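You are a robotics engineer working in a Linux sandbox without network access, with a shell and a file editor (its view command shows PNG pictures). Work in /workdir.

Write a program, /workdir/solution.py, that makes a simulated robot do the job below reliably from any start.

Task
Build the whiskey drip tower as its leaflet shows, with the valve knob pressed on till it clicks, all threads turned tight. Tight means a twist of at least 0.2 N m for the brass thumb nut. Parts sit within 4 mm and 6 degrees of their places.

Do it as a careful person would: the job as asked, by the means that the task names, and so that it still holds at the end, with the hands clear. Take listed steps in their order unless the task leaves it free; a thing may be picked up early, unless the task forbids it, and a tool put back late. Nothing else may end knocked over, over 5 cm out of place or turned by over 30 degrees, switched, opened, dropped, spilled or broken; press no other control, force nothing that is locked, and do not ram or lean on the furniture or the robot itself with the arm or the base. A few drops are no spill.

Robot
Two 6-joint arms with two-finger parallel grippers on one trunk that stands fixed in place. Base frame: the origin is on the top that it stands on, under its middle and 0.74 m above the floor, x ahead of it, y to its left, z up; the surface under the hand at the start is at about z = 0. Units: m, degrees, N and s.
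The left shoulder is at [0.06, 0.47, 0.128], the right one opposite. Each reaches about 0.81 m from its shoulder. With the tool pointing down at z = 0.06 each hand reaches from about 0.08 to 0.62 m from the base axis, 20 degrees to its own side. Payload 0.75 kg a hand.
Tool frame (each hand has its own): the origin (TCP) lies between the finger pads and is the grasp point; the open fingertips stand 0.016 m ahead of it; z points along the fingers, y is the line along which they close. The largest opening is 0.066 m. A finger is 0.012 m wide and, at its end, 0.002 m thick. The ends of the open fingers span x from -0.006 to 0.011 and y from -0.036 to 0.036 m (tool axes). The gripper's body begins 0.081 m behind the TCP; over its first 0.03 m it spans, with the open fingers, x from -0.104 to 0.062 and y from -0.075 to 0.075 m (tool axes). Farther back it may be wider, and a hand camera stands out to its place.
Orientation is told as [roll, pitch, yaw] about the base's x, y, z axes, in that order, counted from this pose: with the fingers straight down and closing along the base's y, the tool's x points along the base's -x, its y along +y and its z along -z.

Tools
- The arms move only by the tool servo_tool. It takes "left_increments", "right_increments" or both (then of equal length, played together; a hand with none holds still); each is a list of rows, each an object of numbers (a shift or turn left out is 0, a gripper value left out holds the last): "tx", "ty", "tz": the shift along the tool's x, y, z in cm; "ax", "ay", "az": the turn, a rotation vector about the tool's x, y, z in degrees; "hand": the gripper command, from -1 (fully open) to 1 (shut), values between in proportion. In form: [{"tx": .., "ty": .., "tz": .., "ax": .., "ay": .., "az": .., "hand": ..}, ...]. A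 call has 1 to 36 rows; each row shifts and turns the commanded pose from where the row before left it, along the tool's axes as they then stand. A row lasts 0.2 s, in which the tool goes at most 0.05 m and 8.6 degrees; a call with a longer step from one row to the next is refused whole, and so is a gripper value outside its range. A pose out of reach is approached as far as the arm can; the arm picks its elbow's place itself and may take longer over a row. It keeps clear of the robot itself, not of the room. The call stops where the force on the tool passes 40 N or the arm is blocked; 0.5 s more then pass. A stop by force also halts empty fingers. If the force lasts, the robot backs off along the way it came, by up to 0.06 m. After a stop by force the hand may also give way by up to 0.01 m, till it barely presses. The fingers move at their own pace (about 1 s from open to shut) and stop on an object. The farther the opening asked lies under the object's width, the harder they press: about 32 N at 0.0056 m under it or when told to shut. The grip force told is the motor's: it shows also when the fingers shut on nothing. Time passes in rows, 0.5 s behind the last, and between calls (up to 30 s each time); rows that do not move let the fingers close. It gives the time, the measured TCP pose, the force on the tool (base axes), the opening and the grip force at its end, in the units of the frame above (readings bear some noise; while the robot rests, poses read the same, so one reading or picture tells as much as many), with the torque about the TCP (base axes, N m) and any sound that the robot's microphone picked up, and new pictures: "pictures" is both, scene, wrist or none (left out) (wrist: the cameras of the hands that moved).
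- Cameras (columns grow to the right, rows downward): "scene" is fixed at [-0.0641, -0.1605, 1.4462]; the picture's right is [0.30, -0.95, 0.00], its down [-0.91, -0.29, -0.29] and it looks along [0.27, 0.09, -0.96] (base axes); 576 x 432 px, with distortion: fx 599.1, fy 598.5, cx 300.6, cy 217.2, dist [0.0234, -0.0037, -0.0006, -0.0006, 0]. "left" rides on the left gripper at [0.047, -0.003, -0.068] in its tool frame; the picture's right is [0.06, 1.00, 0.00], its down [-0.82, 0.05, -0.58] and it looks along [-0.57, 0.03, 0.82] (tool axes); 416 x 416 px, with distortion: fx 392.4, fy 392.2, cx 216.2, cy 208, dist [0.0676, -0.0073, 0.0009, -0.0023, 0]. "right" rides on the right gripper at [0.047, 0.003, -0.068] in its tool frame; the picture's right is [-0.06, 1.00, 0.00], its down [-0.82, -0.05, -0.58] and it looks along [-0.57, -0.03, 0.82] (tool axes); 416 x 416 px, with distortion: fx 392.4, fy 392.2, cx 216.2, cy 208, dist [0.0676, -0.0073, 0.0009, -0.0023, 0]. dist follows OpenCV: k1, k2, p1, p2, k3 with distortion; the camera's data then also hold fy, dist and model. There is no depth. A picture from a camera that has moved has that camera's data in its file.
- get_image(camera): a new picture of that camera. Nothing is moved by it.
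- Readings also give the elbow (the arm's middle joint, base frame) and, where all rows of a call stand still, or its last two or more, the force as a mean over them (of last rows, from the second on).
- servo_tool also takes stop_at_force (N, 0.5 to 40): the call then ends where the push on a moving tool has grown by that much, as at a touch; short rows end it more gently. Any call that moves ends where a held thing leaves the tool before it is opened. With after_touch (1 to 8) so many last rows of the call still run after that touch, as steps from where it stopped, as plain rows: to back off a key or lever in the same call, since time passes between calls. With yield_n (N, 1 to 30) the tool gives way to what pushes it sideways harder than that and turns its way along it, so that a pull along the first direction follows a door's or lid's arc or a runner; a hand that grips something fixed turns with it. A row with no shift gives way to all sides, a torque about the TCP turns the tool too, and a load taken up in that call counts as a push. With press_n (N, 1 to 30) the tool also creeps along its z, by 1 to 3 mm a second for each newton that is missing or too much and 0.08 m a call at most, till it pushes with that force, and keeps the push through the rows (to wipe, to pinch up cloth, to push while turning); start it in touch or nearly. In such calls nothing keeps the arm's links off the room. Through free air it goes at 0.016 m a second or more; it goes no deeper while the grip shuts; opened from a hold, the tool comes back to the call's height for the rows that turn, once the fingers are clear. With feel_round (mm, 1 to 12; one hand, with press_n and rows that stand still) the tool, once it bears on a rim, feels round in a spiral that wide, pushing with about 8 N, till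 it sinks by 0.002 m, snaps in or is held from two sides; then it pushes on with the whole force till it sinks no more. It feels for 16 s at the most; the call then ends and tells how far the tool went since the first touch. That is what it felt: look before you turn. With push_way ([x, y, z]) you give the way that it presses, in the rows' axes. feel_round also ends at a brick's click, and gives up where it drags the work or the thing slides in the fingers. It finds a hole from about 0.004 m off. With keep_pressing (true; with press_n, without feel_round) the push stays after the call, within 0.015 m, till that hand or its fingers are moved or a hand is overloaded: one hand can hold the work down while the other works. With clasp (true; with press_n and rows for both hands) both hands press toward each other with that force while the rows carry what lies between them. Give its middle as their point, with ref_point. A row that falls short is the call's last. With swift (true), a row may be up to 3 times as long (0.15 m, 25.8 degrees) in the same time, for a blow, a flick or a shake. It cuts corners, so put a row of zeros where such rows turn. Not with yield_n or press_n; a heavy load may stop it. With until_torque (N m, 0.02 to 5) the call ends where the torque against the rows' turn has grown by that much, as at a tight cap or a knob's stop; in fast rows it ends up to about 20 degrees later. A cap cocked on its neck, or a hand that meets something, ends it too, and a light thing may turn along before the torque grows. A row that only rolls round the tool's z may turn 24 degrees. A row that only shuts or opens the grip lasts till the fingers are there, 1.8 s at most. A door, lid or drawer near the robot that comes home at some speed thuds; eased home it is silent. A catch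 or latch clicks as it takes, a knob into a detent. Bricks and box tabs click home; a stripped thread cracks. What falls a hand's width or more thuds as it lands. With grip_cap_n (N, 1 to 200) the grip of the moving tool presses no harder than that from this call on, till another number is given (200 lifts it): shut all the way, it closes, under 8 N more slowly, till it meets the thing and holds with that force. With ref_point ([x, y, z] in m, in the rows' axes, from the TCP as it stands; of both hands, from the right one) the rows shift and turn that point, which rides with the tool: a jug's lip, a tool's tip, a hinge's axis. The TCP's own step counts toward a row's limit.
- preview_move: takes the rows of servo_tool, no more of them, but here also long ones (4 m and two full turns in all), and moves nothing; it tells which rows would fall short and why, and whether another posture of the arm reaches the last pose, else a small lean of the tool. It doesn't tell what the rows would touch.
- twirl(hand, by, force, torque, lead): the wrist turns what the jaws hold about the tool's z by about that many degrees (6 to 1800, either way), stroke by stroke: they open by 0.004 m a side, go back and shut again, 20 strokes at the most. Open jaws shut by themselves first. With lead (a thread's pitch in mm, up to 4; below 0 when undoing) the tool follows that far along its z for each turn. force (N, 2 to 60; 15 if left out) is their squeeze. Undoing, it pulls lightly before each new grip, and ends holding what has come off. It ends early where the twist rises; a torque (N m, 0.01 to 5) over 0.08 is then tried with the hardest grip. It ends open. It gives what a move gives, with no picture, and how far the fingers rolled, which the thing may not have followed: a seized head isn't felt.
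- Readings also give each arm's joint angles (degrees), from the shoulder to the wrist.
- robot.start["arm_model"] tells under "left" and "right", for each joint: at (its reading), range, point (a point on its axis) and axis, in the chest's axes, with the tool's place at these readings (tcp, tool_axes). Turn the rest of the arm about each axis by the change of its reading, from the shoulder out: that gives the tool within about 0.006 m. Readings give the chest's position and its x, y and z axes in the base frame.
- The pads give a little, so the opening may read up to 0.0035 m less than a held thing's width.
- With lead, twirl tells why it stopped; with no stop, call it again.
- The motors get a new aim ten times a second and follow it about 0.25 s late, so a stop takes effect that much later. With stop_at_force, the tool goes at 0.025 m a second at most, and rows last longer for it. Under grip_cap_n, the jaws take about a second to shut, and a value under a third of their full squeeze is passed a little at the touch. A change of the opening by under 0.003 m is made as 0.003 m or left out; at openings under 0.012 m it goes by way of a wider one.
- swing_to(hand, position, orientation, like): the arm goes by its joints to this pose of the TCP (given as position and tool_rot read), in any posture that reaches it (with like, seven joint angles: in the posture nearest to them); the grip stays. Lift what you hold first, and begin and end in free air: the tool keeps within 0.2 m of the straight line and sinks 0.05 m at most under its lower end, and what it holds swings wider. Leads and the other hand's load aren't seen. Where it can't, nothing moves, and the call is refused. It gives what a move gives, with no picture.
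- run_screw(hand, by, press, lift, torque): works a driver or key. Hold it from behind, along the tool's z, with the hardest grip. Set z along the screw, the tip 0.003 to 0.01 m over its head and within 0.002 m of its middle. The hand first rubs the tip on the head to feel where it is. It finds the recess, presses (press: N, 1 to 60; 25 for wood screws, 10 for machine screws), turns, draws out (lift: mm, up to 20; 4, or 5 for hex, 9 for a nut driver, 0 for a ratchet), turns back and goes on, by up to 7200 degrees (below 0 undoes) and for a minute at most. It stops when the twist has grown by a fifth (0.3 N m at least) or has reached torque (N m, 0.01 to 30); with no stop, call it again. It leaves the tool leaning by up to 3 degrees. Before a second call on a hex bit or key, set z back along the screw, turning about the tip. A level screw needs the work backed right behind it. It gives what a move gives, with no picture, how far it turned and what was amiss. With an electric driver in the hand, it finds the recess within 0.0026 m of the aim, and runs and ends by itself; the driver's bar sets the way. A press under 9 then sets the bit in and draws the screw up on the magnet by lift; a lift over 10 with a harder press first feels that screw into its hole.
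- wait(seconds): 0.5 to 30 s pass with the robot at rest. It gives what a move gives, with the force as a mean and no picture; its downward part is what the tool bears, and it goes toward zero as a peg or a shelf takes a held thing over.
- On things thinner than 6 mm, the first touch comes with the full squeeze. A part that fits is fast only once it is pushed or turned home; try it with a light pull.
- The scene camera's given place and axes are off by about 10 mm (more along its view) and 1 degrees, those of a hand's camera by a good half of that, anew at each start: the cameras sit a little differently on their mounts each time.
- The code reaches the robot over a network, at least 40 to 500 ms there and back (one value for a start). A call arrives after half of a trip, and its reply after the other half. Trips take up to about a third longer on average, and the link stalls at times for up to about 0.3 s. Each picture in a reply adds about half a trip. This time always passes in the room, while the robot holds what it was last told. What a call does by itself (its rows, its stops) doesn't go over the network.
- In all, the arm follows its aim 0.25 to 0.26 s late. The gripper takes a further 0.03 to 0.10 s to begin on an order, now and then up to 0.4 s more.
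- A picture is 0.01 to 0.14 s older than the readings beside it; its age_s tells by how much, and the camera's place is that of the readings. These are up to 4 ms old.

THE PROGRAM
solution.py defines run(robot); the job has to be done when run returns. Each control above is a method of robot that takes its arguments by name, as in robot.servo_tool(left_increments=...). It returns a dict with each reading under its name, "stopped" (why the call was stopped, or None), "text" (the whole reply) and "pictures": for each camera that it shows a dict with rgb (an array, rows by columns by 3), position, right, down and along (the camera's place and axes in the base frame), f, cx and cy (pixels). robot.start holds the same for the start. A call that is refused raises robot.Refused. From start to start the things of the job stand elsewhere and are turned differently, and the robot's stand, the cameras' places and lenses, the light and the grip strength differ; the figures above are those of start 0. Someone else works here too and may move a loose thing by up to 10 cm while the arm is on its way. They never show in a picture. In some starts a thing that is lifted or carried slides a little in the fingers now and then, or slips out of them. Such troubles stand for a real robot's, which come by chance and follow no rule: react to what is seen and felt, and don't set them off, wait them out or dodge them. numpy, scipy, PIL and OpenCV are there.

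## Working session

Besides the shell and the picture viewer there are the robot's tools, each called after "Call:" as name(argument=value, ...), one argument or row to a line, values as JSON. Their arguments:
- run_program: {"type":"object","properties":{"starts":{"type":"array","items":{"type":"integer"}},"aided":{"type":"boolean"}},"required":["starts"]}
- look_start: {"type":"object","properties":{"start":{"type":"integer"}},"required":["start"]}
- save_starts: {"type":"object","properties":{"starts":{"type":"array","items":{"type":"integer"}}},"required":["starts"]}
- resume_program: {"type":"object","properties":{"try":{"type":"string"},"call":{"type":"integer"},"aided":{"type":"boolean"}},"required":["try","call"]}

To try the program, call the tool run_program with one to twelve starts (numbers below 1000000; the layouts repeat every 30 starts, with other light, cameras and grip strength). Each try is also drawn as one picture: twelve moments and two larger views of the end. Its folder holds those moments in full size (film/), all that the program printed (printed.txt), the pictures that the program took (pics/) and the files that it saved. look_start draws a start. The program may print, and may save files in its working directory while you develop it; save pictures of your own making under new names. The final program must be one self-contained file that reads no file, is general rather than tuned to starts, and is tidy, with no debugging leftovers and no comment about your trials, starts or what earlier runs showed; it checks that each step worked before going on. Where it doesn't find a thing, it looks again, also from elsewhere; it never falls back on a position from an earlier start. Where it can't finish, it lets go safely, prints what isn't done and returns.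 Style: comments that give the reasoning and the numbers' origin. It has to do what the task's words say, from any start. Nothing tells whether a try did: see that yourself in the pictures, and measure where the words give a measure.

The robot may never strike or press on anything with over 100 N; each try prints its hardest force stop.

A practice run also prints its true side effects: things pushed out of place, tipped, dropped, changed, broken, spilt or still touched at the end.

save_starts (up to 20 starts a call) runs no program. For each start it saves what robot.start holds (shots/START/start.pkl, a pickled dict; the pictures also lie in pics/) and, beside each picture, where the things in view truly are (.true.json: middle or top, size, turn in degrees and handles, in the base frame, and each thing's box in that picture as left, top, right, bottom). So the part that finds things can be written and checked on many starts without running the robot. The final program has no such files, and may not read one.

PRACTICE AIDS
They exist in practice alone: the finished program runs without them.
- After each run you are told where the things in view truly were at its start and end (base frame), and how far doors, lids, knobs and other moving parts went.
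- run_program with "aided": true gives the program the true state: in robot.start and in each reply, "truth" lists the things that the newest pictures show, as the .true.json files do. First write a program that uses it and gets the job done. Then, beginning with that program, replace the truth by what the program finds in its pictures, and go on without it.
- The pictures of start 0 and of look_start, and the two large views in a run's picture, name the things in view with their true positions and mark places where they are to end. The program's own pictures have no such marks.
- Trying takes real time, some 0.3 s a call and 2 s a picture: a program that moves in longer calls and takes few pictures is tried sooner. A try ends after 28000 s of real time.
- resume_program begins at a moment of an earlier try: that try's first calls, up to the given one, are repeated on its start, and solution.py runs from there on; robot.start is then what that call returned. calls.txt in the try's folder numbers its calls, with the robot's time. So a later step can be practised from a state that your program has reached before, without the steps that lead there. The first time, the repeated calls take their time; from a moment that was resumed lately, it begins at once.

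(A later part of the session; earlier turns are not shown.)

```bash
cd /workdir && cat src/i_fit.py src/j_find.py
```

```text
# ---------------------------------------------------------------- fitting shapes to pictures

class Guess:
    """A shape about where it is thought to be, for `fit` to improve.

    It may be off by `shift` along `axes` and by `twist` about them (one number or three each). `hiding` are
    solids that may stand before it, and `focus` (a point and a radius) picks out the piece that matters.
    """

    def __init__(self, shape, pose, shift, twist, axes=np.eye(3), hiding=(), focus=None):
        self.shape, self.pose, self.hiding, self.focus = shape, pose, hiding, focus
        self.pivot = shape.middle if focus is None else carry(inverse(pose), focus[0])
        self.firmness = linalg.block_diag(*(axes / np.square(size) @ axes.T for size in (shift, twist)))
        self.score = 0.0    # from 0 to 1, how much of its edges was found

    def profiles(self, view, reach):
        """For each edge point in a view: the contrast across it out to `reach` pixels, how it moves with the pose,
        and its weight."""
        points, ways, direct = self.shape.edges(carry(inverse(self.pose), view.eye))
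        points, ways = carry(self.pose, points), ways @ self.pose[:3, :3].T
        pixels = view.project(points)
        keep = view.clear_at(pixels) & ((points - view.eye) @ view.pose[:3, 2] > 0.03)
        if self.focus:
            keep &= length(points - self.focus[0]) < self.focus[1]
        if self.hiding and keep.any():
            sight = np.arange(2, 130, 4)[:, None, None] * MM * unit(view.eye - points[keep])
            keep[keep] = (distances(points[keep] + sight, self.hiding) > 0).all(0)
        points, ways, direct, pixels = points[keep], ways[keep], direct[keep], pixels[keep]
        if len(points) < 6:
            return None
        along = unit(view.project(points + MM * ways) - pixels)
        across = along[:, ::-1] * (1, -1)
        slope = ((view.project(points + 1e-4 * np.eye(3)[:, None]) - pixels) * across).sum(-1).T / 1e-4
        slope = np.c_[slope, np.cross(points - carry(self.pose, self.pivot), slope)]
        grid = pixels[:, None] + across[:, None] * np.arange(-reach - 0.5, reach + 1, 0.5)[:, None]
        strip = sum(sample(view.soft, grid + step * along[:, None]) for step in (-1.5, 0, 1.5)) / 3
        return length(strip[:, 2:] - strip[:, :-2]), slope, np.where(direct, 1.0, 0.4)


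def fit(guesses, views, blur=(3.0, 1.5, 0.8), slack=None):
    """Moves shapes until their edges lie on those in the pictures.

    `slack` tells for each view how far its camera may be off; what all shapes in a view are off by is then
    put down to the camera, so that their places relative to each other come out right.
    """
    views = [copy.copy(view.prepared()) for view in views]
    slack = np.full(len(views), 1e-5) if slack is None else np.maximum(slack, 1e-5)
    firmness = linalg.block_diag(*(guess.firmness for guess in guesses), np.diag(np.repeat(slack, 3) ** -2.0))
    moved, first_view = np.zeros(len(firmness)), 6 * len(guesses)
    for width in blur:
        reach = int(2.5 * width + 2)
        found = []
        for (i, guess), (j, view) in itertools.product(enumerate(guesses), enumerate(views)):
            profiles = guess.profiles(view, reach)
            if profiles:
                contrast, own, weight = profiles
                slope = np.zeros((len(own), len(moved)))
                slope[:, 6 * i:6 * i + 6] = own
                slope[:, first_view + 3 * j:first_view + 3 * j + 3] = -own[:, :3]
                found.append((contrast, slope, weight, np.full(len(own), i)))
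        if not found:
            return guesses
        contrast, slope, weight, owner = (np.concatenate(column) for column in zip(*found))
        offsets = np.arange(-reach, reach + 0.1, 0.5)
        # Each point shares one vote among the edges near it; a flat strip casts next to none.
        votes = contrast ** 2 / ((contrast ** 2).sum(1, keepdims=True) + 2 * EDGE_FLOOR ** 2 * reach ** 0.5)
        step = np.zeros(len(moved))
        for _ in range(6):
            miss = offsets - (slope @ step)[:, None]
            share = votes * np.exp(-0.5 * (miss / width) ** 2)
            trust = weight / (share.sum(1) + 0.1) / (4 * width ** 2)
            step += 1.5 * np.linalg.solve((slope.T * (trust * share.sum(1))) @ slope + firmness,
                                          slope.T @ (trust * (share * miss).sum(1)) - firmness @ (moved + step))
        moved += step
        for guess, own in zip(guesses, step[:first_view].reshape(-1, 6)):
            pivot = carry(guess.pose, guess.pivot)
            guess.pose = frame(pivot) @ nudge(own) @ frame(-pivot) @ guess.pose
        for view, shift in zip(views, step[first_view:].reshape(-1, 3)):
            view.pose = frame(shift) @ view.pose
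    on_edge = np.where(abs(offsets - (slope @ step)[:, None]) <= 1, contrast, 0).max(1)
    sharp = weight * np.clip(on_edge / EDGE_FLOOR - 0.5, 0, 1) * (on_edge / (contrast.max(1) + 1e-6)) ** 2
    for i, guess in enumerate(guesses):
        guess.score = float(sharp[owner == i].sum() / (weight[owner == i].sum() + 10))
    return guesses


# ---------------------------------------------------------------- finding parts

TILE = 0.03
TILE_SHIFTS = np.array([(x, y, 0) for x in range(-5, 5) for y in range(-5, 5)]) * TILE / 10
TRAY_TOP, DECK_REST = 0.008, 0.02
BENCH_LOW, BENCH_HIGH = np.array([-0.01, -0.56]), np.array([0.74, 0.59])


@functools.cache
def outlines(shape, count=72):
    """A fixed number of edge points and directions, as seen from 0, 10, ... 180 degrees off the shape's axis."""
    found = []
    for angle in np.arange(19) * 10 * DEG * shape.round:
        points, ways, direct = shape.edges(shape.middle + 0.3 * turn(1, angle + 0.01)[:, 2])
        chosen = np.flatnonzero(direct)[np.linspace(0, direct.sum() - 1, count).astype(int)]
        found.append((points[chosen] - shape.middle, ways[chosen]))
    return np.array(found)


@functools.cache
def rests(shape, tilts):
    """Rotations in which a shape may lie, so close that its rim is within 4 mm of one; and its middle's height."""
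    if not shape.round:
        rotations = np.tile(turn(2, np.arange(0, 360, 4) * DEG), (2, 1, 1))
        return rotations, np.repeat([DECK_REST - TRAY_TOP / 2, 0], 90) + shape.middle[2]
    arm = math.hypot(shape.radius / 2, shape.height / 2)
    rotations = np.concatenate([turn(2, np.linspace(0, 2 * math.pi, 1 + int(arm * math.sin(tilt * DEG) / 0.0013),
                                                    endpoint=False)) @ turn(1, tilt * DEG) for tilt in tilts])
    return rotations, -((shape.skin - shape.middle) @ rotations[:, 2].T).min(0)


def views_of(views, point, count):
    """The views that show most of the room around a point, from ways as unlike as can be."""
    around = point + 0.025 * np.vstack([np.eye(3), -np.eye(3), np.zeros(3)])
    worth = np.array([view.clear_at(view.project(around)).mean() / length(view.eye - point) for view in views])
    ways = unit(np.array([view.eye for view in views]) - point)
    chosen, apart = [], np.full(len(views), 0.6)
    while len(chosen) < count and (worth * apart).max() > 0.1:
        chosen.append(np.argmax(worth * apart))
        apart = np.minimum(apart, length(ways - ways[chosen[-1]]))
    return [views[i] for i in chosen]


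def tile_scores(shape, tilts, centre, views):
    """How well each way of lying, at each spot of a tile, matches the edges in the views."""
    rotations, heights = rests(shape, tilts)
    middles = centre + heights[:, None] * UP
    total, seen = 0, 60
    for view in views:
        sight = (unit(view.eye - middles)[:, None] @ rotations)[:, 0]
        facing = rotations @ turn(2, np.arctan2(sight[:, 1], sight[:, 0]) * shape.round)
        edges = outlines(shape)[np.round(np.arccos(np.clip(sight[:, 2], -1, 1)) / (10 * DEG)).astype(int)]
        points, ways = np.moveaxis(edges @ np.swapaxes(facing, 1, 2)[:, None], 1, 0)
        pixels = view.project(points + middles[:, None])
        along = view.project(points + middles[:, None] + MM * ways) - pixels
        kind = np.round(np.arctan2(along[..., 1], along[..., 0]) * 8 / math.pi).astype(int) % 8
        maps, clear = view.edge_maps, view.clear_at(pixels)
        column, row = np.moveaxis(np.round(pixels / 2).astype(int) + MAP_RIM, -1, 0)
        spots = np.where(clear, (kind * maps.shape[1] + row) * maps.shape[2] + column, 0)
        shifts = np.round((view.project(middles[0] + TILE_SHIFTS) - view.project(middles[0])) / 2).astype(int)
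        total = total + maps.take(spots[..., None] + shifts @ (1, maps.shape[2]), mode="clip").sum(1, np.int16)
        seen = seen + clear.sum(1)
    return total / (100.0 * seen[:, None])


def right_shade(shape, pose, views):
    """Whether what lies at a pose has the shape's brightness and redness."""
    inner = carry(pose, shape.middle + 0.7 * (shape.skin - shape.middle))
    colours = []
    for view in views:
        pixels = view.project(inner)
        pixels = pixels[view.clear_at(pixels)]
        if len(pixels):
            colours.append(sample(view.soft, pixels[None])[0] - view.wood)
    if not colours:
        return False
    red, green, blue = np.vstack(colours).T
    shade = np.array([np.median(red + green + blue) / 3, np.median(red - blue)])
    return bool(((shade > shape.shade[0]) & (shade < shape.shade[1])).all())


def overlap(first, second):
    """Whether two things (with a shape and a pose) could not both be where they are said to be."""
    return any((distances(carry(a.pose, a.shape.middle + 0.7 * (a.shape.skin - a.shape.middle)),
                          b.shape.solids(b.pose)) < 0).mean() > 0.15 for a, b in ((first, second), (second, first)))


def sightings(shape, tilts, tiles, views, known, count):
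    """Fitted guesses at the places that look most like a shape; `tiles` are (centre, views)."""
    rotations, heights = rests(shape, tilts)
    matches = []
    for centre, near in tiles:
        # A deck is slow to try in all its turns, so only where the dark wood is.
        if shape.round or right_shade(shape, frame(centre + 0.01 * UP), near):
            scores = tile_scores(shape, tilts, centre, near)
            rest, shift = np.unravel_index(scores.argmax(), scores.shape)
            middle = centre + TILE_SHIFTS[shift] + heights[rest] * UP
            matches.append((scores.max(), frame(middle, rotations[rest]) @ frame(-shape.middle), near))
    guesses = []
    for score, pose, near in sorted(matches, key=lambda match: -match[0])[:60]:
        guess = Guess(shape, pose, 4 * MM, 8 * DEG if shape.round else (1 * DEG, 1 * DEG, 3 * DEG))
        middle = carry(pose, shape.middle)
        if len(guesses) == count or score < 0.2:
            break
        if (all(length(middle - carry(other.pose, shape.middle)) > 0.015 for other in guesses)
                and right_shade(shape, pose, near) and not any(overlap(guess, part) for part in known)):
            guesses += fit([guess], views_of(views, middle, 6))
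            guess.score = (guess.score + score) / 2
    return guesses


def find_parts(shapes, views, room, low=BENCH_LOW, high=BENCH_HIGH, known=()):
    """Looks for the shapes on a piece of the table: upright first, then leaning, lying or overturned."""
    centres = np.array([(x, y, TRAY_TOP / 2) for x in np.arange(low[0], high[0], TILE)
                        for y in np.arange(low[1], high[1], TILE)])
    centres = centres[distances(centres + 0.01 * UP, room.fixed[1:]) > 0]
    for part in known:
        if not part.shape.round and part.pose[2, 3] < 2 * DECK_REST:
            local = carry(inverse(part.pose), centres)[:, :2]
            over = ((local > part.shape.plate[0, :2]) & (local < part.shape.plate[1, :2])).all(1)
            centres[over, 2] = part.pose[2, 3] + part.shape.plate[1, 2]
    tiles = [(centre, views_of(views, centre + 0.025 * UP, 5)) for centre in centres]
    tiles = [tile for tile in tiles if len(tile[1]) > 1]
    missing, found, guesses = list(shapes), [], []
    # A fair match is taken only once no other way of lying has given a good one.
    for tilts, enough in (((0, 13), 0.5), ((26, 40, 55, 68, 90), 0.5), ((180,), 0.39)):
        guesses += [guess for shape in dict.fromkeys(missing) if shape.round or not tilts[0]
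                    for guess in sightings(shape, tilts, tiles, views, list(known) + found, missing.count(shape) + 3)]
        for guess in sorted(guesses, key=lambda guess: -guess.score):
            if (guess.shape in missing and guess.score > enough
                    and not any(overlap(guess, part) for part in list(known) + found)):
                missing.remove(guess.shape)
                found.append(Part(guess.shape, guess.pose))
    return found


def find_foot(views, slab):
    """The foot's pose, from the slab's outline; of its four turns only one has the rods in their places."""
    half, pitch = 0.2, 1.5 * MM
    hits, looks = np.sum([granite_in(view, slab, half, pitch) for view in views], 0)
    granite = cv2.morphologyEx((hits > 0.5 * looks).astype(np.uint8), cv2.MORPH_CLOSE, np.ones((7, 7)))
    granite = cv2.morphologyEx(granite, cv2.MORPH_OPEN, cv2.getStructuringElement(cv2.MORPH_ELLIPSE, (31, 31)))
    outlines_found = cv2.findContours(granite, cv2.RETR_EXTERNAL, cv2.CHAIN_APPROX_NONE)[0]
    if not outlines_found:
        raise Trouble("the foot's slab does not show")
    middle, _, angle = cv2.minAreaRect(max(outlines_found, key=cv2.contourArea))
    middle = np.r_[slab[:2] - half + pitch * np.array(middle), 0]
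    turns = [fit([Guess(FOOT, frame(middle, turn(2, (angle + more) * DEG)) @ frame(-FOOT.plate.mean(0) * (1, 1, 0)),
                        (5 * MM, 5 * MM, 0.1 * MM), (0.05 * DEG, 0.05 * DEG, 3 * DEG))], views[::3], (5, 3, 1.5))[0]
             for more in (0, 90, 180, 270)]
    best = max(turns, key=lambda guess: guess.score)
    best = fit([Guess(FOOT, best.pose, (2 * MM, 2 * MM, 0.01 * MM), (0.01 * DEG, 0.01 * DEG, DEG))], views)[0]
    if best.score < 0.55:
        raise Trouble("the foot does not look as it should")
    return Part(FOOT, best.pose)


def find_leaflet(views):
    """The leaflet and its stand as an obstacle: a pale A3 sheet that leans back by 30 degrees, facing the robot."""
    centre, half, pitch = np.array([0.55, 0.0]), 0.45, 3 * MM
    hits = looks = 0
    for view in views:
        top, seen = view.from_above(centre, 0, half, pitch)
        top = np.log(top.astype(np.float32) + 20) - view.wood
        hits, looks = hits + (seen & (top[..., 0] - top[..., 2] < -0.2) & (top.mean(-1) > 0.05)), looks + seen
    pale = (hits / np.maximum(looks, 1)).astype(np.float32)
    # Its lower edge: pale for a strip behind it, not so before it and beside it.
    pattern = np.full((160, 16), -1.0, np.float32)
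    pattern[10:150, 6:] = 1
    match = cv2.filter2D(pale, -1, pattern, anchor=(6, 80))[:, :int((0.66 - centre[0] + half) / pitch)]
    row, column = np.unravel_index(match.argmax(), match.shape)
    corner = frame((*(centre - half + pitch * np.array([column, row])), 0))
    return [block(corner @ frame(rotation=turn(1, 30 * DEG)), (-0.006, -0.218, -0.02), (0.06, 0.218, 0.305)),
            block(corner, (0.05, -0.218, 0), (0.3, 0.218, 0.08))]
```

```bash
cd /workdir && cat src/k_survey.py src/m_plan.py src/n_act.py
```

```text
# ---------------------------------------------------------------- getting to know the bench

ROD_TIP = 0.25
TALLEST_LOOSE = 0.125       # a long spacer on its tray, and a little more


class Bench:
    """The arms, what they know of the bench, and how they look at it."""

    def __init__(self, robot):
        self.link = Link(robot)
        self.arms = [Arm(self.link, name) for name in ("left", "right")]
        self.room = Room(self.arms)
        self.foot = None

    def other(self, arm):
        return self.arms[arm is self.arms[0]]

    def nearer_arm(self, point):
        return self.arms[int(point[1] < 0)]

    def park(self, arm):
        """High over the arm's own end of the table, out of the other one's way."""
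        home = arm.joints_for(frame((0.33, -0.41 * arm.side, 0.33), leaning(math.pi, -10 * DEG)))
        if abs(arm.joints - home).max() > 4 * DEG:
            self.room.travel(arm, home)

    def rise(self, arm):
        """The hands start lower than the rods' tips, so they go straight up, leaning as far as the reach asks."""
        start = arm.tool
        outward = unit((start[:3, 3] - arm.shoulder) * (1, 1, 0))
        for lean in range(0, 60, 8):
            goal = frame((*start[:2, 3], 0.32), nudge(np.r_[0, 0, 0, np.cross(outward, UP) * lean * DEG])[:3, :3]
                         @ start[:3, :3])
            if arm.in_range(arm.straight(goal), 3 * DEG).all() and arm.in_range(arm.joints_for(goal)):
                arm.glide(goal)
                return
        raise Trouble("the %s hand cannot rise" % arm.name)

    def look_at(self, arm, target, ranges, elevations, prefer=None, **options):
        """A picture of `target` from the handiest free posture; `prefer` adds a cost to (postures, ways of looking)."""
        postures, sights = self.room.viewpoints(arm, np.asarray(target, float), ranges, elevations, **options)
        cost = 0.25 * abs(postures - arm.joints).max(1) + 0.1 * abs(postures[:, 3])
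        if prefer:
            cost += prefer(postures, sights)
        for best in np.argsort(cost)[:4]:
            try:
                self.room.travel(arm, postures[best])
            except NoWay:
                continue
            return arm.look()
        return None

    def overview(self, arm, spots):
        """Pictures from about 0.38 m up, as nearly straight down on each spot as the arm can get."""
        views = [self.look_at(arm, (x, y, 0.1), (0.28, 0.33), (85, 72, 60, 48), without=self.room.parts,
                              prefer=lambda _, sights: 1.5 * sights[:, 2]) for x, y in spots]
        return [view for view in views if view]

    def find_slab(self):
        """The slab's middle, to a few centimetres, since the cameras are not calibrated yet."""
        centre, half, pitch = np.array([0.38, 0.0]), 0.45, 1.5 * MM
        hits = looks = 0
        for y in (0.04, 0.26):
            for arm in self.arms:
                for view in self.overview(arm, [(x, -y * arm.side) for x in (0.44, 0.26)]):
                    granite, seen = granite_in(view, centre, half, pitch)
                    hits, looks = hits + granite.astype(np.float32), looks + seen.astype(np.float32)
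                self.park(arm)
            share = cv2.blur(hits / np.maximum(looks, 1), (100, 100))
            if share.max() > 0.5:
                rows, columns = np.nonzero(share > 0.9 * share.max())
                return np.r_[centre - half + pitch * np.array([columns.mean(), rows.mean()]), SLAB_TOP]
        raise Trouble("the foot is nowhere to be seen")

    def slab_views(self, arm, slab, count=7):
        """Views with the joints as unlike as can be, and the slab off the middle, which tells range from scale."""
        postures = np.vstack([self.room.viewpoints(arm, slab + 0.06 * turn(2, angle)[:, 0], (0.32, 0.42), (50, 68))[0]
                              for angle in np.arange(4) * math.pi / 2])
        chosen = [postures[np.argmin(length(postures - arm.joints))]]
        while len(chosen) < count:
            apart = length((postures[:, None] - np.array(chosen)) * (2, 2, 2, 1, 1, 0.7)).min(1)
            chosen.append(postures[np.argmax(apart)])
        views = []
        for joints in sorted(chosen, key=lambda joints: joints[5]):
            try:
                self.room.travel(arm, joints)
            except NoWay:
                continue
            views.append(arm.look())
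        return views

    def survey(self):
        here = np.eye(4)
        for arm in self.arms:
            self.rise(arm)
        self.room.unseen = [block(here, (0.1, -0.3, 0), (0.8, 0.3, ROD_TIP + 0.01))]
        for arm in self.arms:
            self.park(arm)
        slab = self.find_slab()
        self.room.unseen = [block(here, (0.0, -0.38, 0), (0.8, 0.38, TALLEST_LOOSE)),
                            block(here, (0.15, -0.6, 0), (0.8, 0.6, TALLEST_LOOSE)),
                            block(here, (0.55, -0.32, 0), (0.8, 0.28, ROD_TIP + 0.02)),
                            drum(frame(slab), 0.12, 0, ROD_TIP)]
        close, wide = [], []
        for arm in self.arms:
            wide += self.overview(arm, [(x, -y * arm.side) for row, y in enumerate((0.46, 0.33, 0.2, 0.06))
                                        for x in (0.14, 0.3, 0.45, 0.59)[::1 if row % 2 else -1]])
            close += self.slab_views(arm, slab)
            self.park(arm)
        return slab, close, wide


# ---------------------------------------------------------------- choosing a grasp

class Grasp:
    """A way to hold a part: the pads close on `width` at `point` (part's axes, mm), `ahead` of the TCP."""

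    def __init__(self, point, heading, lean, width, ahead, cost=0.0):
        self.tool = frame(np.array(point) * MM, leaning(heading * DEG, lean * DEG)) @ frame((0, 0, -ahead * MM))
        self.width, self.lean, self.cost = width * MM, lean, cost
        self.opening = min(OPEN, self.width + 0.016)


def grasps(*grips, steepest=80):
    """Grasps at all leans for grips given as (point, heading, width, ahead, cost)."""
    leans = [side * lean for lean in (8, 16, 24, 31, 38, 44, 50, 57, 64, 72, 80) for side in (1, -1) if lean <= steepest]
    return [Grasp(point, heading, lean, width, ahead, cost + ((abs(lean) - 45) / 35) ** 2)
            for point, heading, width, ahead, cost in grips for lean in leans]


def across(width, height, ahead, cost=0.0):
    return (0, 0, height), 0, width, ahead, cost


# Squat parts go between the very fingertips, whose lowest corner is then about 8 mm under the given height.
# A deck is taken by the web between its big hole and an edge.
GRASPS = {
    FLASK: grasps(across(29.6, 63, 10), across(56, 24, 9, 1)),
    SHORT: grasps(across(16, 76, 6), across(16, 62, 6, 0.2), across(16, 46, 6, 0.6)),
    LONG: grasps(across(16, 96, 6), across(16, 80, 6), across(16, 62, 6, 0.2), across(16, 46, 6, 0.6)),
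    DECK: grasps(*[(point, heading + back, width, 13, 0) for back in (0, 180) for point, heading, width in (
        ((0, -39.3, 7), 0, 29.4), ((0, 46.8, 7), 0, 44.4), ((46.3, 0, 7), 90, 43.4), ((-46.3, 0, 7), 90, 43.4))],
        steepest=50),
    JAR: grasps(across(58, 61, 9), across(58, 48, 8, 0.2)),
    FILTER: grasps(across(12, 69, 9), across(12, 58, 8, 0.3)),
    BASKET: grasps(across(49.4, 49.5, 11)),
    SPREADER: grasps(across(24, 13.5, 12)),
    NUT: grasps(across(25.6, 10.5, 11)),
    TANK: grasps(across(58, 72, 9), across(58, 58, 8, 0.2)),
    VALVE: grasps(across(12, 77, 10)),
    LID: grasps(across(58, 16.5, 12)),
    KNOB: grasps(across(22, 10.5, 11)),
}
SPINS = turn_pose(np.arange(0, 360, 10) * DEG)


def tools_at(pose, shape, choices):
    """Tool poses (grasps x turns) for a part at a pose; a round part may be taken from any side."""
    spins = SPINS if shape.round else SPINS[:1]
    return pose @ spins @ np.array([grasp.tool for grasp in choices])[:, None]


def course_cost(room, arm, courses, openings, without, cost=None):
    """The worst crowding over several stacks of tool poses (grasps x turns), skipping what is ruled out already."""
    joints = [arm.joints_for(tools) for tools in courses]
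    cost = np.zeros(joints[0].shape[:-1]) if cost is None else cost.copy()
    for before, after in zip(joints[:1] + joints, joints):
        cost[~arm.in_range(after) | (abs(after - before).max(-1) > 70 * DEG)] = np.inf
    for postures in joints:
        for opening in np.unique(openings):
            left = np.isfinite(cost) & (openings == opening)[:, None]
            if left.any():
                cost[left] = np.maximum(cost[left], room.crowding(arm, postures[left], opening, without))
    return cost


def pick_costs(room, arm, part, choices, lift):
    tools = tools_at(part.pose, part.shape, choices)
    openings = np.array([grasp.opening for grasp in choices])
    cost = course_cost(room, arm, [tools, tools @ frame((0, 0, -0.02)), tools @ frame((0, 0, -0.045))], openings, [part])
    return tools, course_cost(room, arm, [tools, raised(tools, lift / 2), raised(tools, lift)], openings, [part], cost)


def place_costs(room, arm, part, choices, seat, entry, fall=0.0):
    tools = tools_at(seat, part.shape, choices)
    widths = np.array([grasp.width for grasp in choices])
    top = entry + 0.025
    heights = np.linspace(fall, top, 2 + int((top - fall) / 0.015))
    cost = course_cost(room, arm, [raised(tools, fall)], np.minimum(widths + 8 * MM, OPEN), [part])
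    return tools, course_cost(room, arm, [raised(tools, height) for height in heights], widths, [part], cost)


# ---------------------------------------------------------------- taking and fitting parts

HOVER = 6 * MM      # how far over the first possible touch a part is lined up


class Step:
    """Where a part goes: on or into `onto`, at `spot` (mm, the foot's axes), first meeting it with its underside at
    the height `entry`."""

    def __init__(self, shape, onto, spot, height, entry):
        self.shape, self.onto = shape, onto
        self.spot, self.entry = np.array([*spot, height]) * MM, (entry - height) * MM


def stood_up(pose, pivot):
    """The pose turned upright about one of its points, by the shortest way."""
    point = carry(pose, pivot)
    return frame(point, upright_to(pose[:3, 2]).T) @ frame(-point) @ pose


class Fitter(Bench):
    def hiding(self, *shown):
        """What may stand between a camera and the given parts."""
        solids = [solid for part in self.room.parts if part not in shown and not part.shape.glassy
                  and all(part is not arm.load for arm in self.arms) for solid in part.shape.solids(part.pose)]
        return solids + [solid for arm in self.arms if arm.load for solid in arm_solids(arm, arm.joints)[:6]]

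    def seat_of(self, step):
        return self.foot.pose @ frame(step.spot)

    def choose(self, step):
        """The part, arm and grasp that suit a step best, with the tool's poses at the start and at the seat."""
        loose = [part for part in self.room.parts if part.shape is step.shape and not part.fitted]
        choices, options = GRASPS[step.shape], []
        for fall in (0, 0.015, 0.035):
            for arm in self.arms:
                places, place = place_costs(self.room, arm, loose[0], choices, self.seat_of(step), step.entry, fall)
                for part in loose if np.isfinite(place).any() else ():
                    picks, pick = pick_costs(self.room, arm, part, choices, 0.04)
                    cost = pick.min(1) + place.min(1) + [grasp.cost for grasp in choices]
                    best = cost.argmin()
                    options.append((cost[best], part, arm, choices[best], picks[best, pick[best].argmin()],
                                    places[best, place[best].argmin()], fall))
            if options and np.isfinite(min(option[0] for option in options)):
                return min(options, key=lambda option: option[0])[1:]
        raise NoWay("no grasp suits the %s" % step.shape.name)

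    def watch(self, arm, point, across, without, ranges=(0.13, 0.18, 0.24), elevations=(8, 20, 35, 50)):
        """A close picture of a point, as nearly square to the direction `across` as can be."""
        def prefer(postures, sights):
            eyes = (arm.tool_at(postures) @ arm.mount)[:, :3, 3]
            return 2.5 * (sights @ across) ** 2 + 1.5 * sights[:, 2] ** 2 + 5 * length(eyes - point)
        return self.look_at(arm, point, ranges, elevations, prefer, without=without, margin=0.015)

    def refit(self, part, views, shift=3 * MM, twist=6 * DEG):
        guess = fit([Guess(part.shape, part.pose, shift, twist, hiding=self.hiding(part))], views)[0]
        say('   refit', part.shape.name, (guess.pose[:3, 3] - part.pose[:3, 3]) / MM, 'z %.1f' % (guess.pose[2, 3] / MM), 'tilt %.1f' % (tilt_of(guess.pose) / DEG), 'score %.2f' % guess.score) #D
        shot('refit', views, [guess]) #D
        part.pose = stood_up(guess.pose, part.shape.middle) if tilt_of(guess.pose) < 3.5 * DEG else guess.pose
        return guess.score

    def pick(self, arm, part, grasp, tool):
        grip_point = carry(tool, (0, 0, 0.01))
        sight = (tool @ arm.mount)[:3, 2]
        first = self.look_at(arm, part.middle, (0.2, 0.25), (45, 60, 75), without=[part],
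                             prefer=lambda _, sights: 3 * (sights @ sight - 0.7) ** 2)
        views = [first] if first else []
        arm.grip(grasp.opening)
        relative = inverse(part.pose) @ tool
        if views:
            self.refit(part, views, 2 * MM, 4 * DEG)
        self.room.travel(arm, arm.joints_for(part.pose @ relative @ frame((0, 0, -0.055))))
        self.refit(part, views + [arm.look()])
        tool = part.pose @ relative
        arm.arrive(tool @ frame((0, 0, -0.035)), tool[:3, 2], 0.7 * MM)
        arm.go_on(tool)
        arm.grip(0)
        say('   gripped', arm.width / MM, arm.link.reading[arm.name + '_grip_force'], (arm.tool[:3, 3] - tool[:3, 3]) / MM) #D
        hold = inverse(arm.tool) @ part.pose
        hold[1, 3] = inverse(relative)[1, 3]
        arm.load, arm.hold = part, hold
        arm.glide(raised(arm.tool, 0.04))
        self.in_hand(arm, [arm.look()])

    def in_hand(self, arm, views):
        tool = views[0].tool
        guess = fit([Guess(arm.load.shape, tool @ arm.hold, (1.5 * MM, 1 * MM, 1.5 * MM), (DEG, 3 * DEG, DEG),
                           tool[:3, :3])], views)[0]
        change = inverse(tool) @ guess.pose @ inverse(arm.hold)
        say('   in hand', (inverse(tool) @ guess.pose)[:3, 3] / MM - arm.hold[:3, 3] / MM, rotation_vector(change[:3, :3]) / DEG, 'score %.2f' % guess.score) #D
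        shot('hand', views, [guess]) #D
        arm.hold = inverse(tool) @ guess.pose

    def tool_over(self, arm, seat, near):
        """The tool's pose with its load at `seat`; a round load is turned so that the tool stands about as in `near`."""
        if arm.load.shape.round:
            wanted = (inverse(seat) @ near)[:3, 1]
            got = inverse(arm.hold)[:3, 1]
            seat = seat @ turn_pose(math.atan2(wanted[1], wanted[0]) - math.atan2(got[1], got[0]))
        return seat @ inverse(arm.hold)

    def measure(self, arm, step, seat):
        """Finds the load and what it goes onto in the same two pictures, and gives the seat as this arm finds it."""
        onto = [part for part in self.room.parts if part.shape is step.onto and part.fitted][-1]
        point = seat[:3, 3] + step.entry * UP
        own = arm.look()
        across = unit((point - own.eye) * (1, 1, 0) + 0.02 * arm.tool[:3, 2] * (1, 1, 0))
        other = self.watch(self.other(arm), point + 0.008 * UP, across, [arm.load] + [part for part in self.room.parts if part.shape.glassy])
        views = [own] + ([other] if other else [])
        tool, load = own.tool, arm.load
        held = Guess(load.shape, tool @ arm.hold, 1.5 * MM, 2 * DEG, hiding=self.hiding(load))
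        cover = [] if load.shape.glassy else load.shape.solids(held.pose)
        target = Guess(onto.shape, seat @ inverse(self.seat_of(step)) @ onto.pose, (2 * MM, 2 * MM, 1 * MM), 0.2 * DEG,
                       hiding=self.hiding(onto) + cover, focus=(point, 0.045 if load.shape.round else 0.1))
        fit([held, target], views, slack=[0, 2 * MM][:len(views)])
        found = target.pose @ inverse(onto.pose) @ self.seat_of(step)
        arm.hold = inverse(tool) @ held.pose
        say('   measure: load-entry', (held.pose[:3, 3] - carry(found, step.entry * UP)) / MM, 'tilt', held.pose[:2, 2] / DEG, 'seat moved', (found[:3, 3] - seat[:3, 3]) / MM, 'scores %.2f %.2f' % (held.score, target.score), len(views), 'yaw %.2f' % (wrap(yaw_of(held.pose) - yaw_of(found)) / DEG)) #D
        shot('measure', views, [held, target], point) #D
        return found

    def let_go(self, arm, grasp):
        part = arm.load
        part.pose = arm.tool @ arm.hold
        arm.grip(min(OPEN, grasp.width + 0.008))
        arm.load = None
        tool = arm.tool
        ways = [-tool[:3, 2], UP, unit(UP - tool[:3, 2]), -unit(tool[:3, 2] * (1, 1, 0))]
        paths = [arm.straight(frame(0.04 * way) @ tool) for way in ways]
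        cost = [self.room.crowding(arm, path, arm.opening, [part])[1:].max() for path in paths]
        arm.glide(frame(0.04 * ways[np.argmin(cost)]) @ tool, 0.012)


STEPS = ([Step(FLASK, FOOT, (0, 0), 18, 24)] + [Step(SHORT, FOOT, rod, 18, 250) for rod in ROD_PLACES]
         + [Step(DECK, FOOT, (0, 0), 106, 250), Step(JAR, DECK, (0, 0), 92, 114), Step(FILTER, JAR, (0, 0), 118, 162),
            Step(BASKET, FILTER, (0, 0), 122, 196), Step(SPREADER, FILTER, (0, 0), 178, 196)]
         + [Step(LONG, FOOT, rod, 114, 250) for rod in ROD_PLACES] + [Step(DECK, FOOT, (0, 0), 222, 250)]
         + [Step(NUT, FOOT, rod, 230, 250) for rod in ROD_PLACES]
         + [Step(TANK, DECK, (0, 0), 208, 230), Step(VALVE, TANK, (0, 0), 225, 290), Step(LID, VALVE, (0, 0), 283, 316),
            Step(KNOB, VALVE, (0, 0), 306, 316)])
```

```bash
cd /workdir && cat dev.py e8.py last.sh dbg.sh at.sh fake.py off.py t12.py; ls runs; ls shots | head -3; ls shots/0; cat shots/0/pics/*scene*.true.json | head -c 3000
```

```text
import pickle,sys,time,os,glob
_f=open('log.txt','w')
def say(*a): print(*a,file=_f,flush=True)
np.set_printoptions(precision=2,suppress=True,linewidth=220)
VIEWS=[];_n=[0]
def vplain(v): return dict({k:x for k,x in v.__dict__.items() if k in('focal','centre','size','rgb','joints','opening','tool','pose')},name=v.arm.name,told=v.arm.told_mount,cal=(v.arm.offset,v.arm.base,v.arm.mount))
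def vdump(v,tag=''): VIEWS.append((v,tag))
def vsave():
    if VIEWS: pickle.dump([dict(vplain(v),tag=t) for v,t in VIEWS],open('views.pkl','wb'))
def shot(tag,views,guesses,point=None):
    _n[0]+=1;ims=[];os.makedirs('dbg',exist_ok=True)
    for v in views:
        im=cv2.resize(v.rgb[...,::-1],None,fx=2,fy=2,interpolation=cv2.INTER_CUBIC)
        for g,col in zip(guesses,((0,255,0),(255,0,255),(255,255,0))):
            p,_,d=g.shape.edges(carry(inverse(g.pose),v.eye));p=carry(g.pose,p[d])
            if g.focus: p=p[length(p-g.focus[0])<g.focus[1]]
            uv=v.project(p)
            for x,y in uv[v.clear_at(uv)]: cv2.circle(im,(int(2*x+1),int(2*y+1)),1,col,-1)
        c=np.clip(2*v.project(carry(guesses[0].pose,guesses[0].shape.middle) if point is None else point),250,582)
        ims.append(cv2.getRectSubPix(im,(500,500),tuple(map(float,c))))
    if ims: cv2.imwrite('dbg/%03d_%s.jpg'%(_n[0],tag),np.hstack(ims))
    say('      [%d]'%_n[0])
    pickle.dump(([vplain(v) for v in views],[(g.shape.name,g.pose) for g in guesses]),open('dbg/%03d.pkl'%_n[0],'wb'))
SHAPES={s.name:s for s in globals().values() if isinstance(s,Shape)}
class _P(pickle.Pickler):
    def persistent_id(self,o): return o.name if isinstance(o,Shape) else 'LINK' if isinstance(o,Link) else None
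def keep(b,tag,**extra):
    t=b.link.reading['t'];_P(open('ck_%s_%.1f.pkl'%(tag,t),'wb')).dump((b,extra));say('== keep',tag,t,'cpu %.0f'%time.process_time())
def restore(robot):
    link=Link(robot);s=os.getcwd().split('_start')[-1]
    class U(pickle.Unpickler):
        def persistent_load(self,k): return link if k=='LINK' else SHAPES[k]
        def find_class(self,m,n): return globals()[n] if n in globals() and m.startswith('<') else super().find_class(m,n)
    f=sorted(glob.glob('../*_start%s/ck_*_%.1f.pkl'%(s,robot.start['t'])))
    if f: say('restore',f[-1]);return U(open(f[-1],'rb')).load()
def run(robot):
    import types
    m=sys.modules.setdefault(__name__,types.ModuleType(__name__));m.__dict__.update({k:v for k,v in globals().items() if isinstance(v,type)})
    try: run1(robot)
    except Exception:
        import traceback;say(traceback.format_exc())
    vsave()
def from_dump(robot):
    s=os.getcwd().split('_start')[-1];run=glob.glob('../01[34]_start'+s)[-1]
    D=pickle.load(open(run+'/views.pkl','rb'));cal={d['name']:d for d in D}
    robot.start['pictures']={n:robot.get_image(camera=n)['pictures'][n] for n in('left','right')}
    b=Fitter(robot);V=[]
    for a in b.arms: a.offset,a.base,a.mount=cal[a.name]['cal'];a.told_mount=cal[a.name]['told']
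    for d in D:
        v=View.__new__(View);v.__dict__.update(d);v.arm=b.arms[d['name']=='right'];V.append(v)
    b.room.parts=[Part(SHAPES[n],p) for n,p in pickle.load(open(run+'/parts.pkl','rb'))];b.foot=b.room.parts[0];b.foot.fitted=True
    b.room.fixed+=find_leaflet(V)
    for p in b.room.parts:
        if p.shape is HELD_VALVE: p.shape=VALVE;p.pose=p.pose@frame((0,0,.003))
        if tilt_of(p.pose)<3*DEG or p.shape in(NUT,KNOB): p.pose=stood_up(p.pose,p.shape.middle)
    return b
def do(b,k):
    step=STEPS[k];part,arm,grasp,pick,place,fall=b.choose(step)
    say('STEP',k,part.shape.name,arm.name,grasp.lean,'fall',fall,'at',part.pose[:3,3]*1000)
    b.park(b.other(arm))
    b.pick(arm,part,grasp,pick);seat=b.seat_of(step)
    b.room.travel(arm,arm.joints_for(raised(b.tool_over(arm,seat,place),step.entry+.02)))
    for i in range(2):
        arm.arrive(raised(b.tool_over(arm,seat,place),step.entry+HOVER+(.006 if i==0 else 0)),-UP,(1 if i==0 else .3)*MM)
        seat=b.measure(arm,step,seat)
    goal=b.tool_over(arm,seat,place)
    arm.arrive(raised(goal,step.entry+HOVER),-UP)
    keep(b,'hover%d'%k,arm=arm,goal=goal,grasp=grasp)
    h=step.entry-.006
    while True:
        h=max(h,fall-.002);m=arm.go_on(raised(goal,h))
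        if h<=fall-.002: break
        if m[2]<-.004: raise Trouble('blocked')
        h-=.012 if step.entry-h<.025 else .04
    b.let_go(arm,grasp);part.pose=b.seat_of(step);part.fitted=True
    b.park(b.other(arm))
    keep(b,'done%d'%k)
def run1(robot):
    b=from_dump(robot)
    for k in range(2): do(b,k)
#!/bin/bash
d=$(ls -d /workdir/runs/* | tail -1); echo $d; cat $d/log.txt | cut -c1-220 | tail -${1:-200}
#!/bin/bash
# dbg.sh run cols scale n...
cd /workdir; r=$(ls -d runs/$1* | tail -1); c=$2; s=$3; shift 3; f=""
for n in "$@"; do f="$f $(ls $r/dbg/$(printf %03d $n)_*.jpg)"; done
python3 show.py v/a.png $c $s $f
#!/bin/bash
# at.sh run tag -> call number
cd /workdir; r=$(ls -d runs/$1* | tail -1); for f in $r/ck_$2*; do t=${f##*_}; t=${t%.pkl}; echo $(basename $r) $(basename $f) $(grep " $t s " $r/calls.txt | head -1); done
from off import *
import json
def truth(s): return json.load(open('shots/%d/pics/000_scene.true.json'%s))['things']
class FArm(Arm):
    def __init__(s,name):
        s.name=name;s.side=1. if name=='right' else -1.;s.shoulder=np.array([.06,-.47*s.side,.128]);s.offset=np.zeros(6);s.base=np.eye(4);s.load=None;s.opening=OPEN;s.hold=np.eye(4)
        al=np.array([-.57,-.03*s.side,.82]);r=np.array([-.06*s.side,1,0]);al=unit(al);r=unit(r-al*(r@al))
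        s.mount=s.told_mount=frame((.047,.003*s.side,-.068),np.c_[r,np.cross(al,r),al])
        s.q=s.joints_for(frame((0.33, -0.41 * s.side, 0.33), leaning(math.pi, -10 * DEG)))
    joints=property(lambda s:s.q)
def layout(s):
    rng=np.random.default_rng(s);T=truth(s);arms=[FArm('left'),FArm('right')];room=Room(arms);P=[]
    for t in T:
        sh=[x for x in [FOOT,VALVE]+KIT if x.name==t['name']][0];c=np.array(t['centre'])
        R=turn(2,t['yaw']*DEG)@turn(1,t.get('tilt',0)*DEG)
        P.append(Part(sh,frame(c,R)@frame(-sh.middle-(0 if sh.round else sh.plate.mean(0)*(1,1,0)))))
    def of(sh): return [p for p in P if p.shape is sh]
    foot=of(FOOT)[0]
    if not of(VALVE): P.append(Part(VALVE,frame((.49,-.27,.0115))))
    v=of(VALVE)[0].pose[:3,3]
    for dy in (0,.1): P.append(Part(STAND,frame((v[0]-.1,v[1]+dy,.008))))
    c=frame((v[0]+.062,foot.pose[1,3]+.01,0))
    room.fixed+=[block(c@frame(rotation=turn(1,30*DEG)),(-.006,-.218,-.02),(.06,.218,.305))]
    room.parts=P
    for sh in dict.fromkeys(KIT):
        if sh is HELD_VALVE: continue
        while len(of(sh))<KIT.count(sh):
            p=np.array([rng.uniform(.05,.68),rng.uniform(.0,.52) if sh is NUT else rng.uniform(-.5,.05),0])
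            if distances(p[None]+(0,0,.015),[x for x in room.solids(arms[0])[1:]])[0]>sh.radius+.012 and distances(p[None]+(0,0,.024),[x for x in room.solids(arms[0])[1:]])[0]>sh.radius+.012: P.append(Part(sh,frame(p)))
    return arms,room,foot,of
STEPS=[(FLASK,0,18,24)]+[(SHORT,i,18,250) for i in (1,2,3)]+[(DECK,0,106,250),(JAR,0,92,114),(FILTER,0,118,162),(BASKET,0,122,196),(SPREADER,0,178,196)]+[(LONG,i,114,250) for i in (1,2,3)]+[(DECK,0,222,250)]+[(NUT,i,230,250) for i in (1,2,3)]+[(TANK,0,208,230),(VALVE,0,225,290),(LID,0,283,316),(KNOB,0,306,316)]
if __name__=='__main__':
  for s in map(int,sys.argv[1:]):
    arms,room,foot,of=layout(s);o='';t=time.time()
    for sh,i,z,e in STEPS:
        seat=foot.pose@frame(np.array([*([(0,0)]+ROD_PLACES)[i],z])*MM);G=GRASPS[sh];best=(np.inf,);canplace=canpick=''
        loose=[p for p in of(sh) if not p.fitted]
        for arm in arms:
          picks=[pick_costs(room,arm,p,G,.04)[1].min(1) for p in loose]
          if np.isfinite(picks).any(): canpick+=arm.name[0]
          for fall in (0,.02,.05,.1):
            if fall>(e-z)*MM: break
            pl=place_costs(room,arm,loose[0],G,seat,(e-z)*MM,fall)[1].min(1)
            if np.isfinite(pl).any() and fall==0: canplace+=arm.name[0]
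            for p,pk in zip(loose,picks):
                c=pk+pl+[g.cost for g in G]+fall*100
                if c.min()<best[0]: best=(c.min(),arm,G[c.argmin()],p,fall)
            if best[0]<fall*100+2: break
        p=best[3] if np.isfinite(best[0]) else loose[0]
        o+=' %s:'%sh.name.split()[-1][:4]+('%s%d%s'%(best[1].name[0],best[2].lean,'/F%d'%(best[4]*1000) if best[4] else '') if np.isfinite(best[0]) else 'XX(%s>%s)'%(canpick,canplace))
        p.pose=seat;p.fitted=True
    print(s,(foot.pose[:2,3]*1000).round(),round(yaw_of(foot.pose)/DEG),o,'%.0fs'%(time.time()-t),flush=True)
# offline helpers: rebuild arms and views from a dump
import glob,pickle,time,sys
for _f in sorted(glob.glob('/workdir/src/[a-y]_*.py')): exec(compile(open(_f).read(),_f,'exec'))
from show import mont
np.set_printoptions(precision=2,suppress=True,linewidth=220)
def load_views(run):
    D=pickle.load(open(run+'/views.pkl','rb'));arms={};V=[]
    for d in D:
        if d['name'] not in arms:
            a=Arm.__new__(Arm);a.name=d['name'];a.side=1. if a.name=='right' else -1.;a.shoulder=np.array([.06,-.47*a.side,.128]);a.offset=np.zeros(6);a.base=np.eye(4);a.told_mount=a.mount=d['told'];a.load=None;a.opening=OPEN;arms[a.name]=a
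        v=View.__new__(View);v.__dict__.update(d);v.arm=arms[d['name']];V.append(v)
        if 'cal' in d: v.arm.offset,v.arm.base,v.arm.mount=d['cal']
    return arms,V
def bgr(v,s=1): return cv2.resize(v.rgb[...,::-1],None,fx=s,fy=s,interpolation=cv2.INTER_CUBIC)
def overlay(v,shape,pose,s=3,h=None,col=(0,255,0),im=None):
    p,_,d=shape.edges(carry(inverse(pose),v.eye));uv=v.project(carry(pose,p))
    im=bgr(v,s) if im is None else im
    for (x,y),k,c in zip(uv,d,v.clear_at(uv)):
        if c: cv2.circle(im,(int((x+.5)*s),int((y+.5)*s)),1,col if k else (255,0,255),-1)
    if h is None: return im
    c=(v.project(carry(pose,shape.middle))+.5)*s
    return cv2.getRectSubPix(im,(h,h),tuple(map(float,c)))
def ortho(V,z,p=1.5):
    x,y=np.meshgrid(np.arange(-50,850,p),np.arange(-700,700,p),indexing='ij');P=np.stack([x,y,0*x+z],-1)[::-1,::-1]*MM;acc=0;w=0
    for v in V:
        uv=v.project(P);m=v.clear_at(uv)*unit(v.eye-P)[...,2]**8
        acc=acc+m[...,None]*sample(v.rgb,uv)[...,::-1];w=w+m
    im=(acc/(w[...,None]+1e-9)).astype(np.uint8)
    for yy in range(-600,601,100):
        for xx in range(0,801,100): cv2.circle(im,(int((700-yy)/p),int((850-xx)/p)),2,(255,0,0),-1)
    return im
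def say(*a): pass
def shot(*a): pass
from t10 import *
for r in [RUNS[int(a)] for a in sys.argv[1:]]:
    arms,V=load_views('runs/'+r);T=truth(int(r.split('start')[1]));slab=pickle.load(open('runs/'+r+'/extra.pkl','rb'))
    t=time.time();room=Room(list(arms.values()));foot=find_foot([v for v in V if v.clear_at(v.project(slab))],slab);L=find_leaflet(V);room.fixed+=L
    print(r,'leaflet',L[1][0][:3,3]*1000-(175,0,0),'%.1f'%(time.time()-t))
    P=find_parts(KIT,V,room,known=[foot]);o=''
    d0=(carry(foot.pose,(0,5*MM,0))-T[0]['centre'])*(1,1,0)
    for p in P:
        c=[length(np.array(x['centre'])+d0-p.middle) for x in T if x['name'] in p.shape.name]
        o+=' %s %.2f t%d %s|'%(p.shape.name.split()[-1],p.score,tilt_of(p.pose)/DEG,'e%.0f'%(min(c)*1000) if c else '(%d,%d)'%tuple(p.middle[:2]*1000))
    m=list(KIT)
    for p in P: m.remove(p.shape)
    print(o,'\n  missing',[s.name for s in m],'%.1fs'%(time.time()-t))
    pickle.dump([(p.shape.name,p.pose) for p in [foot]+P],open('runs/'+r+'/parts.pkl','wb'))
002_start1
004_start9
005_start9
006_start9
007_start21
007_start39
007_start9
008_start9
009_start1
010_start1
011_start1
012_start0
013_start17
013_start7
014_start13
014_start20
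014_start22
014_start26
014_start6
014_start7
015_start13
016_start7
017_start7
018_start7
0
1
10
pics
start.pkl
{"time_s": 0.0, "things": [{"name": "tower foot", "centre": [0.407, 0.013, 0.125], "size": [0.18, 0.16, 0.25], "yaw": -86.0, "tilt": 0, "foot_top_z": [0.0, 0.25], "box": [254, 131, 338, 229]}, {"name": "catch flask", "centre": [0.223, -0.374, 0.039], "size": [0.056, 0.056, 0.068], "yaw": 129.0, "tilt": 13, "foot_top_z": [-0.003, 0.081], "box": [414, 293, 440, 318]}, {"name": "short copper spacer", "centre": [0.275, 0.175, 0.052], "size": [0.016, 0.016, 0.088], "yaw": -90.0, "tilt": 0, "foot_top_z": [0.008, 0.096], "box": [210, 206, 221, 222]}, {"name": "long black spacer", "centre": [0.325, 0.2, 0.062], "size": [0.016, 0.016, 0.108], "yaw": -90.0, "tilt": 0, "foot_top_z": [0.008, 0.116], "box": [206, 181, 219, 201]}, {"name": "short copper spacer", "centre": [0.275, 0.225, 0.052], "size": [0.016, 0.016, 0.088], "yaw": -90.0, "tilt": 0, "foot_top_z": [0.008, 0.096], "box": [190, 199, 203, 216]}, {"name": "long black spacer", "centre": [0.325, 0.25, 0.062], "size": [0.016, 0.016, 0.108], "yaw": -90.0, "tilt": 0, "foot_top_z": [0.008, 0.116], "box": [188, 180, 200, 195]}, {"name": "short copper spacer", "centre": [0.275, 0.275, 0.052], "size": [0.016, 0.016, 0.088], "yaw": -90.0, "tilt": 0, "foot_top_z": [0.008, 0.096], "box": [170, 192, 184, 210]}, {"name": "long black spacer", "centre": [0.325, 0.3, 0.062], "size": [0.016, 0.016, 0.108], "yaw": -90.0, "tilt": 0, "foot_top_z": [0.008, 0.116], "box": [169, 174, 182, 189]}, {"name": "walnut tower deck", "centre": [0.458, 0.366, 0.024], "size": [0.136, 0.123, 0.008], "yaw": -90.0, "tilt": 0, "foot_top_z": [0.02, 0.028], "box": [138, 102, 206, 150]}, {"name": "walnut tower deck", "centre": [0.458, 0.214, 0.024], "size":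 [0.136, 0.123, 0.008], "yaw": -90.0, "tilt": 0, "foot_top_z": [0.02, 0.028], "box": [206, 119, 261, 166]}, {"name": "clear spice jar", "centre": [0.164, -0.242, 0.035], "size": [0.058, 0.058, 0.07], "yaw": 119.0, "tilt": 0, "foot_top_z": [0.0, 0.07], "box": [354, 297, 381, 326]}, {"name": "stem filter", "centre": [0.201, -0.002, 0.039], "size": [0.05, 0.05, 0.078], "yaw": -81.0, "tilt": 0, "foot_top_z": [0.0, 0.078], "box": [266, 259, 286, 279]}, {"name": "spice basket", "centre": [0.302, -0.145, 0.036], "size": [0.05, 0.05, 0.056], "yaw": 157.0, "tilt": 0, "foot_top_z": [0.008, 0.064], "box": [334, 232, 356, 258]}, {"name": "drip spreader", "centre": [0.638, -0.372, 0.008], "size": [0.054, 0.054, 0.016], "yaw": -95.0, "tilt": 0, "foot_top_z": [0.0, 0.016], "box": [455, 145, 476, 165]}, {"name": "amber whiskey tank", "centre": [0.179, -0.106, 0.041], "size": [0.058, 0.058, 0.082], "yaw": -107.0, "tilt": 0, "foot_top_z": [0.0, 0.082], "box": [301, 272, 326, 301]}, {"name": "valve rod", "centre": [0.49, -0.27, 0.057], "size": [0.012, 0.012, 0.091], "yaw": -90.0, "tilt": 0, "foot_top_z": [0.011, 0.102], "box": [412, 181, 422, 195]}]}
```

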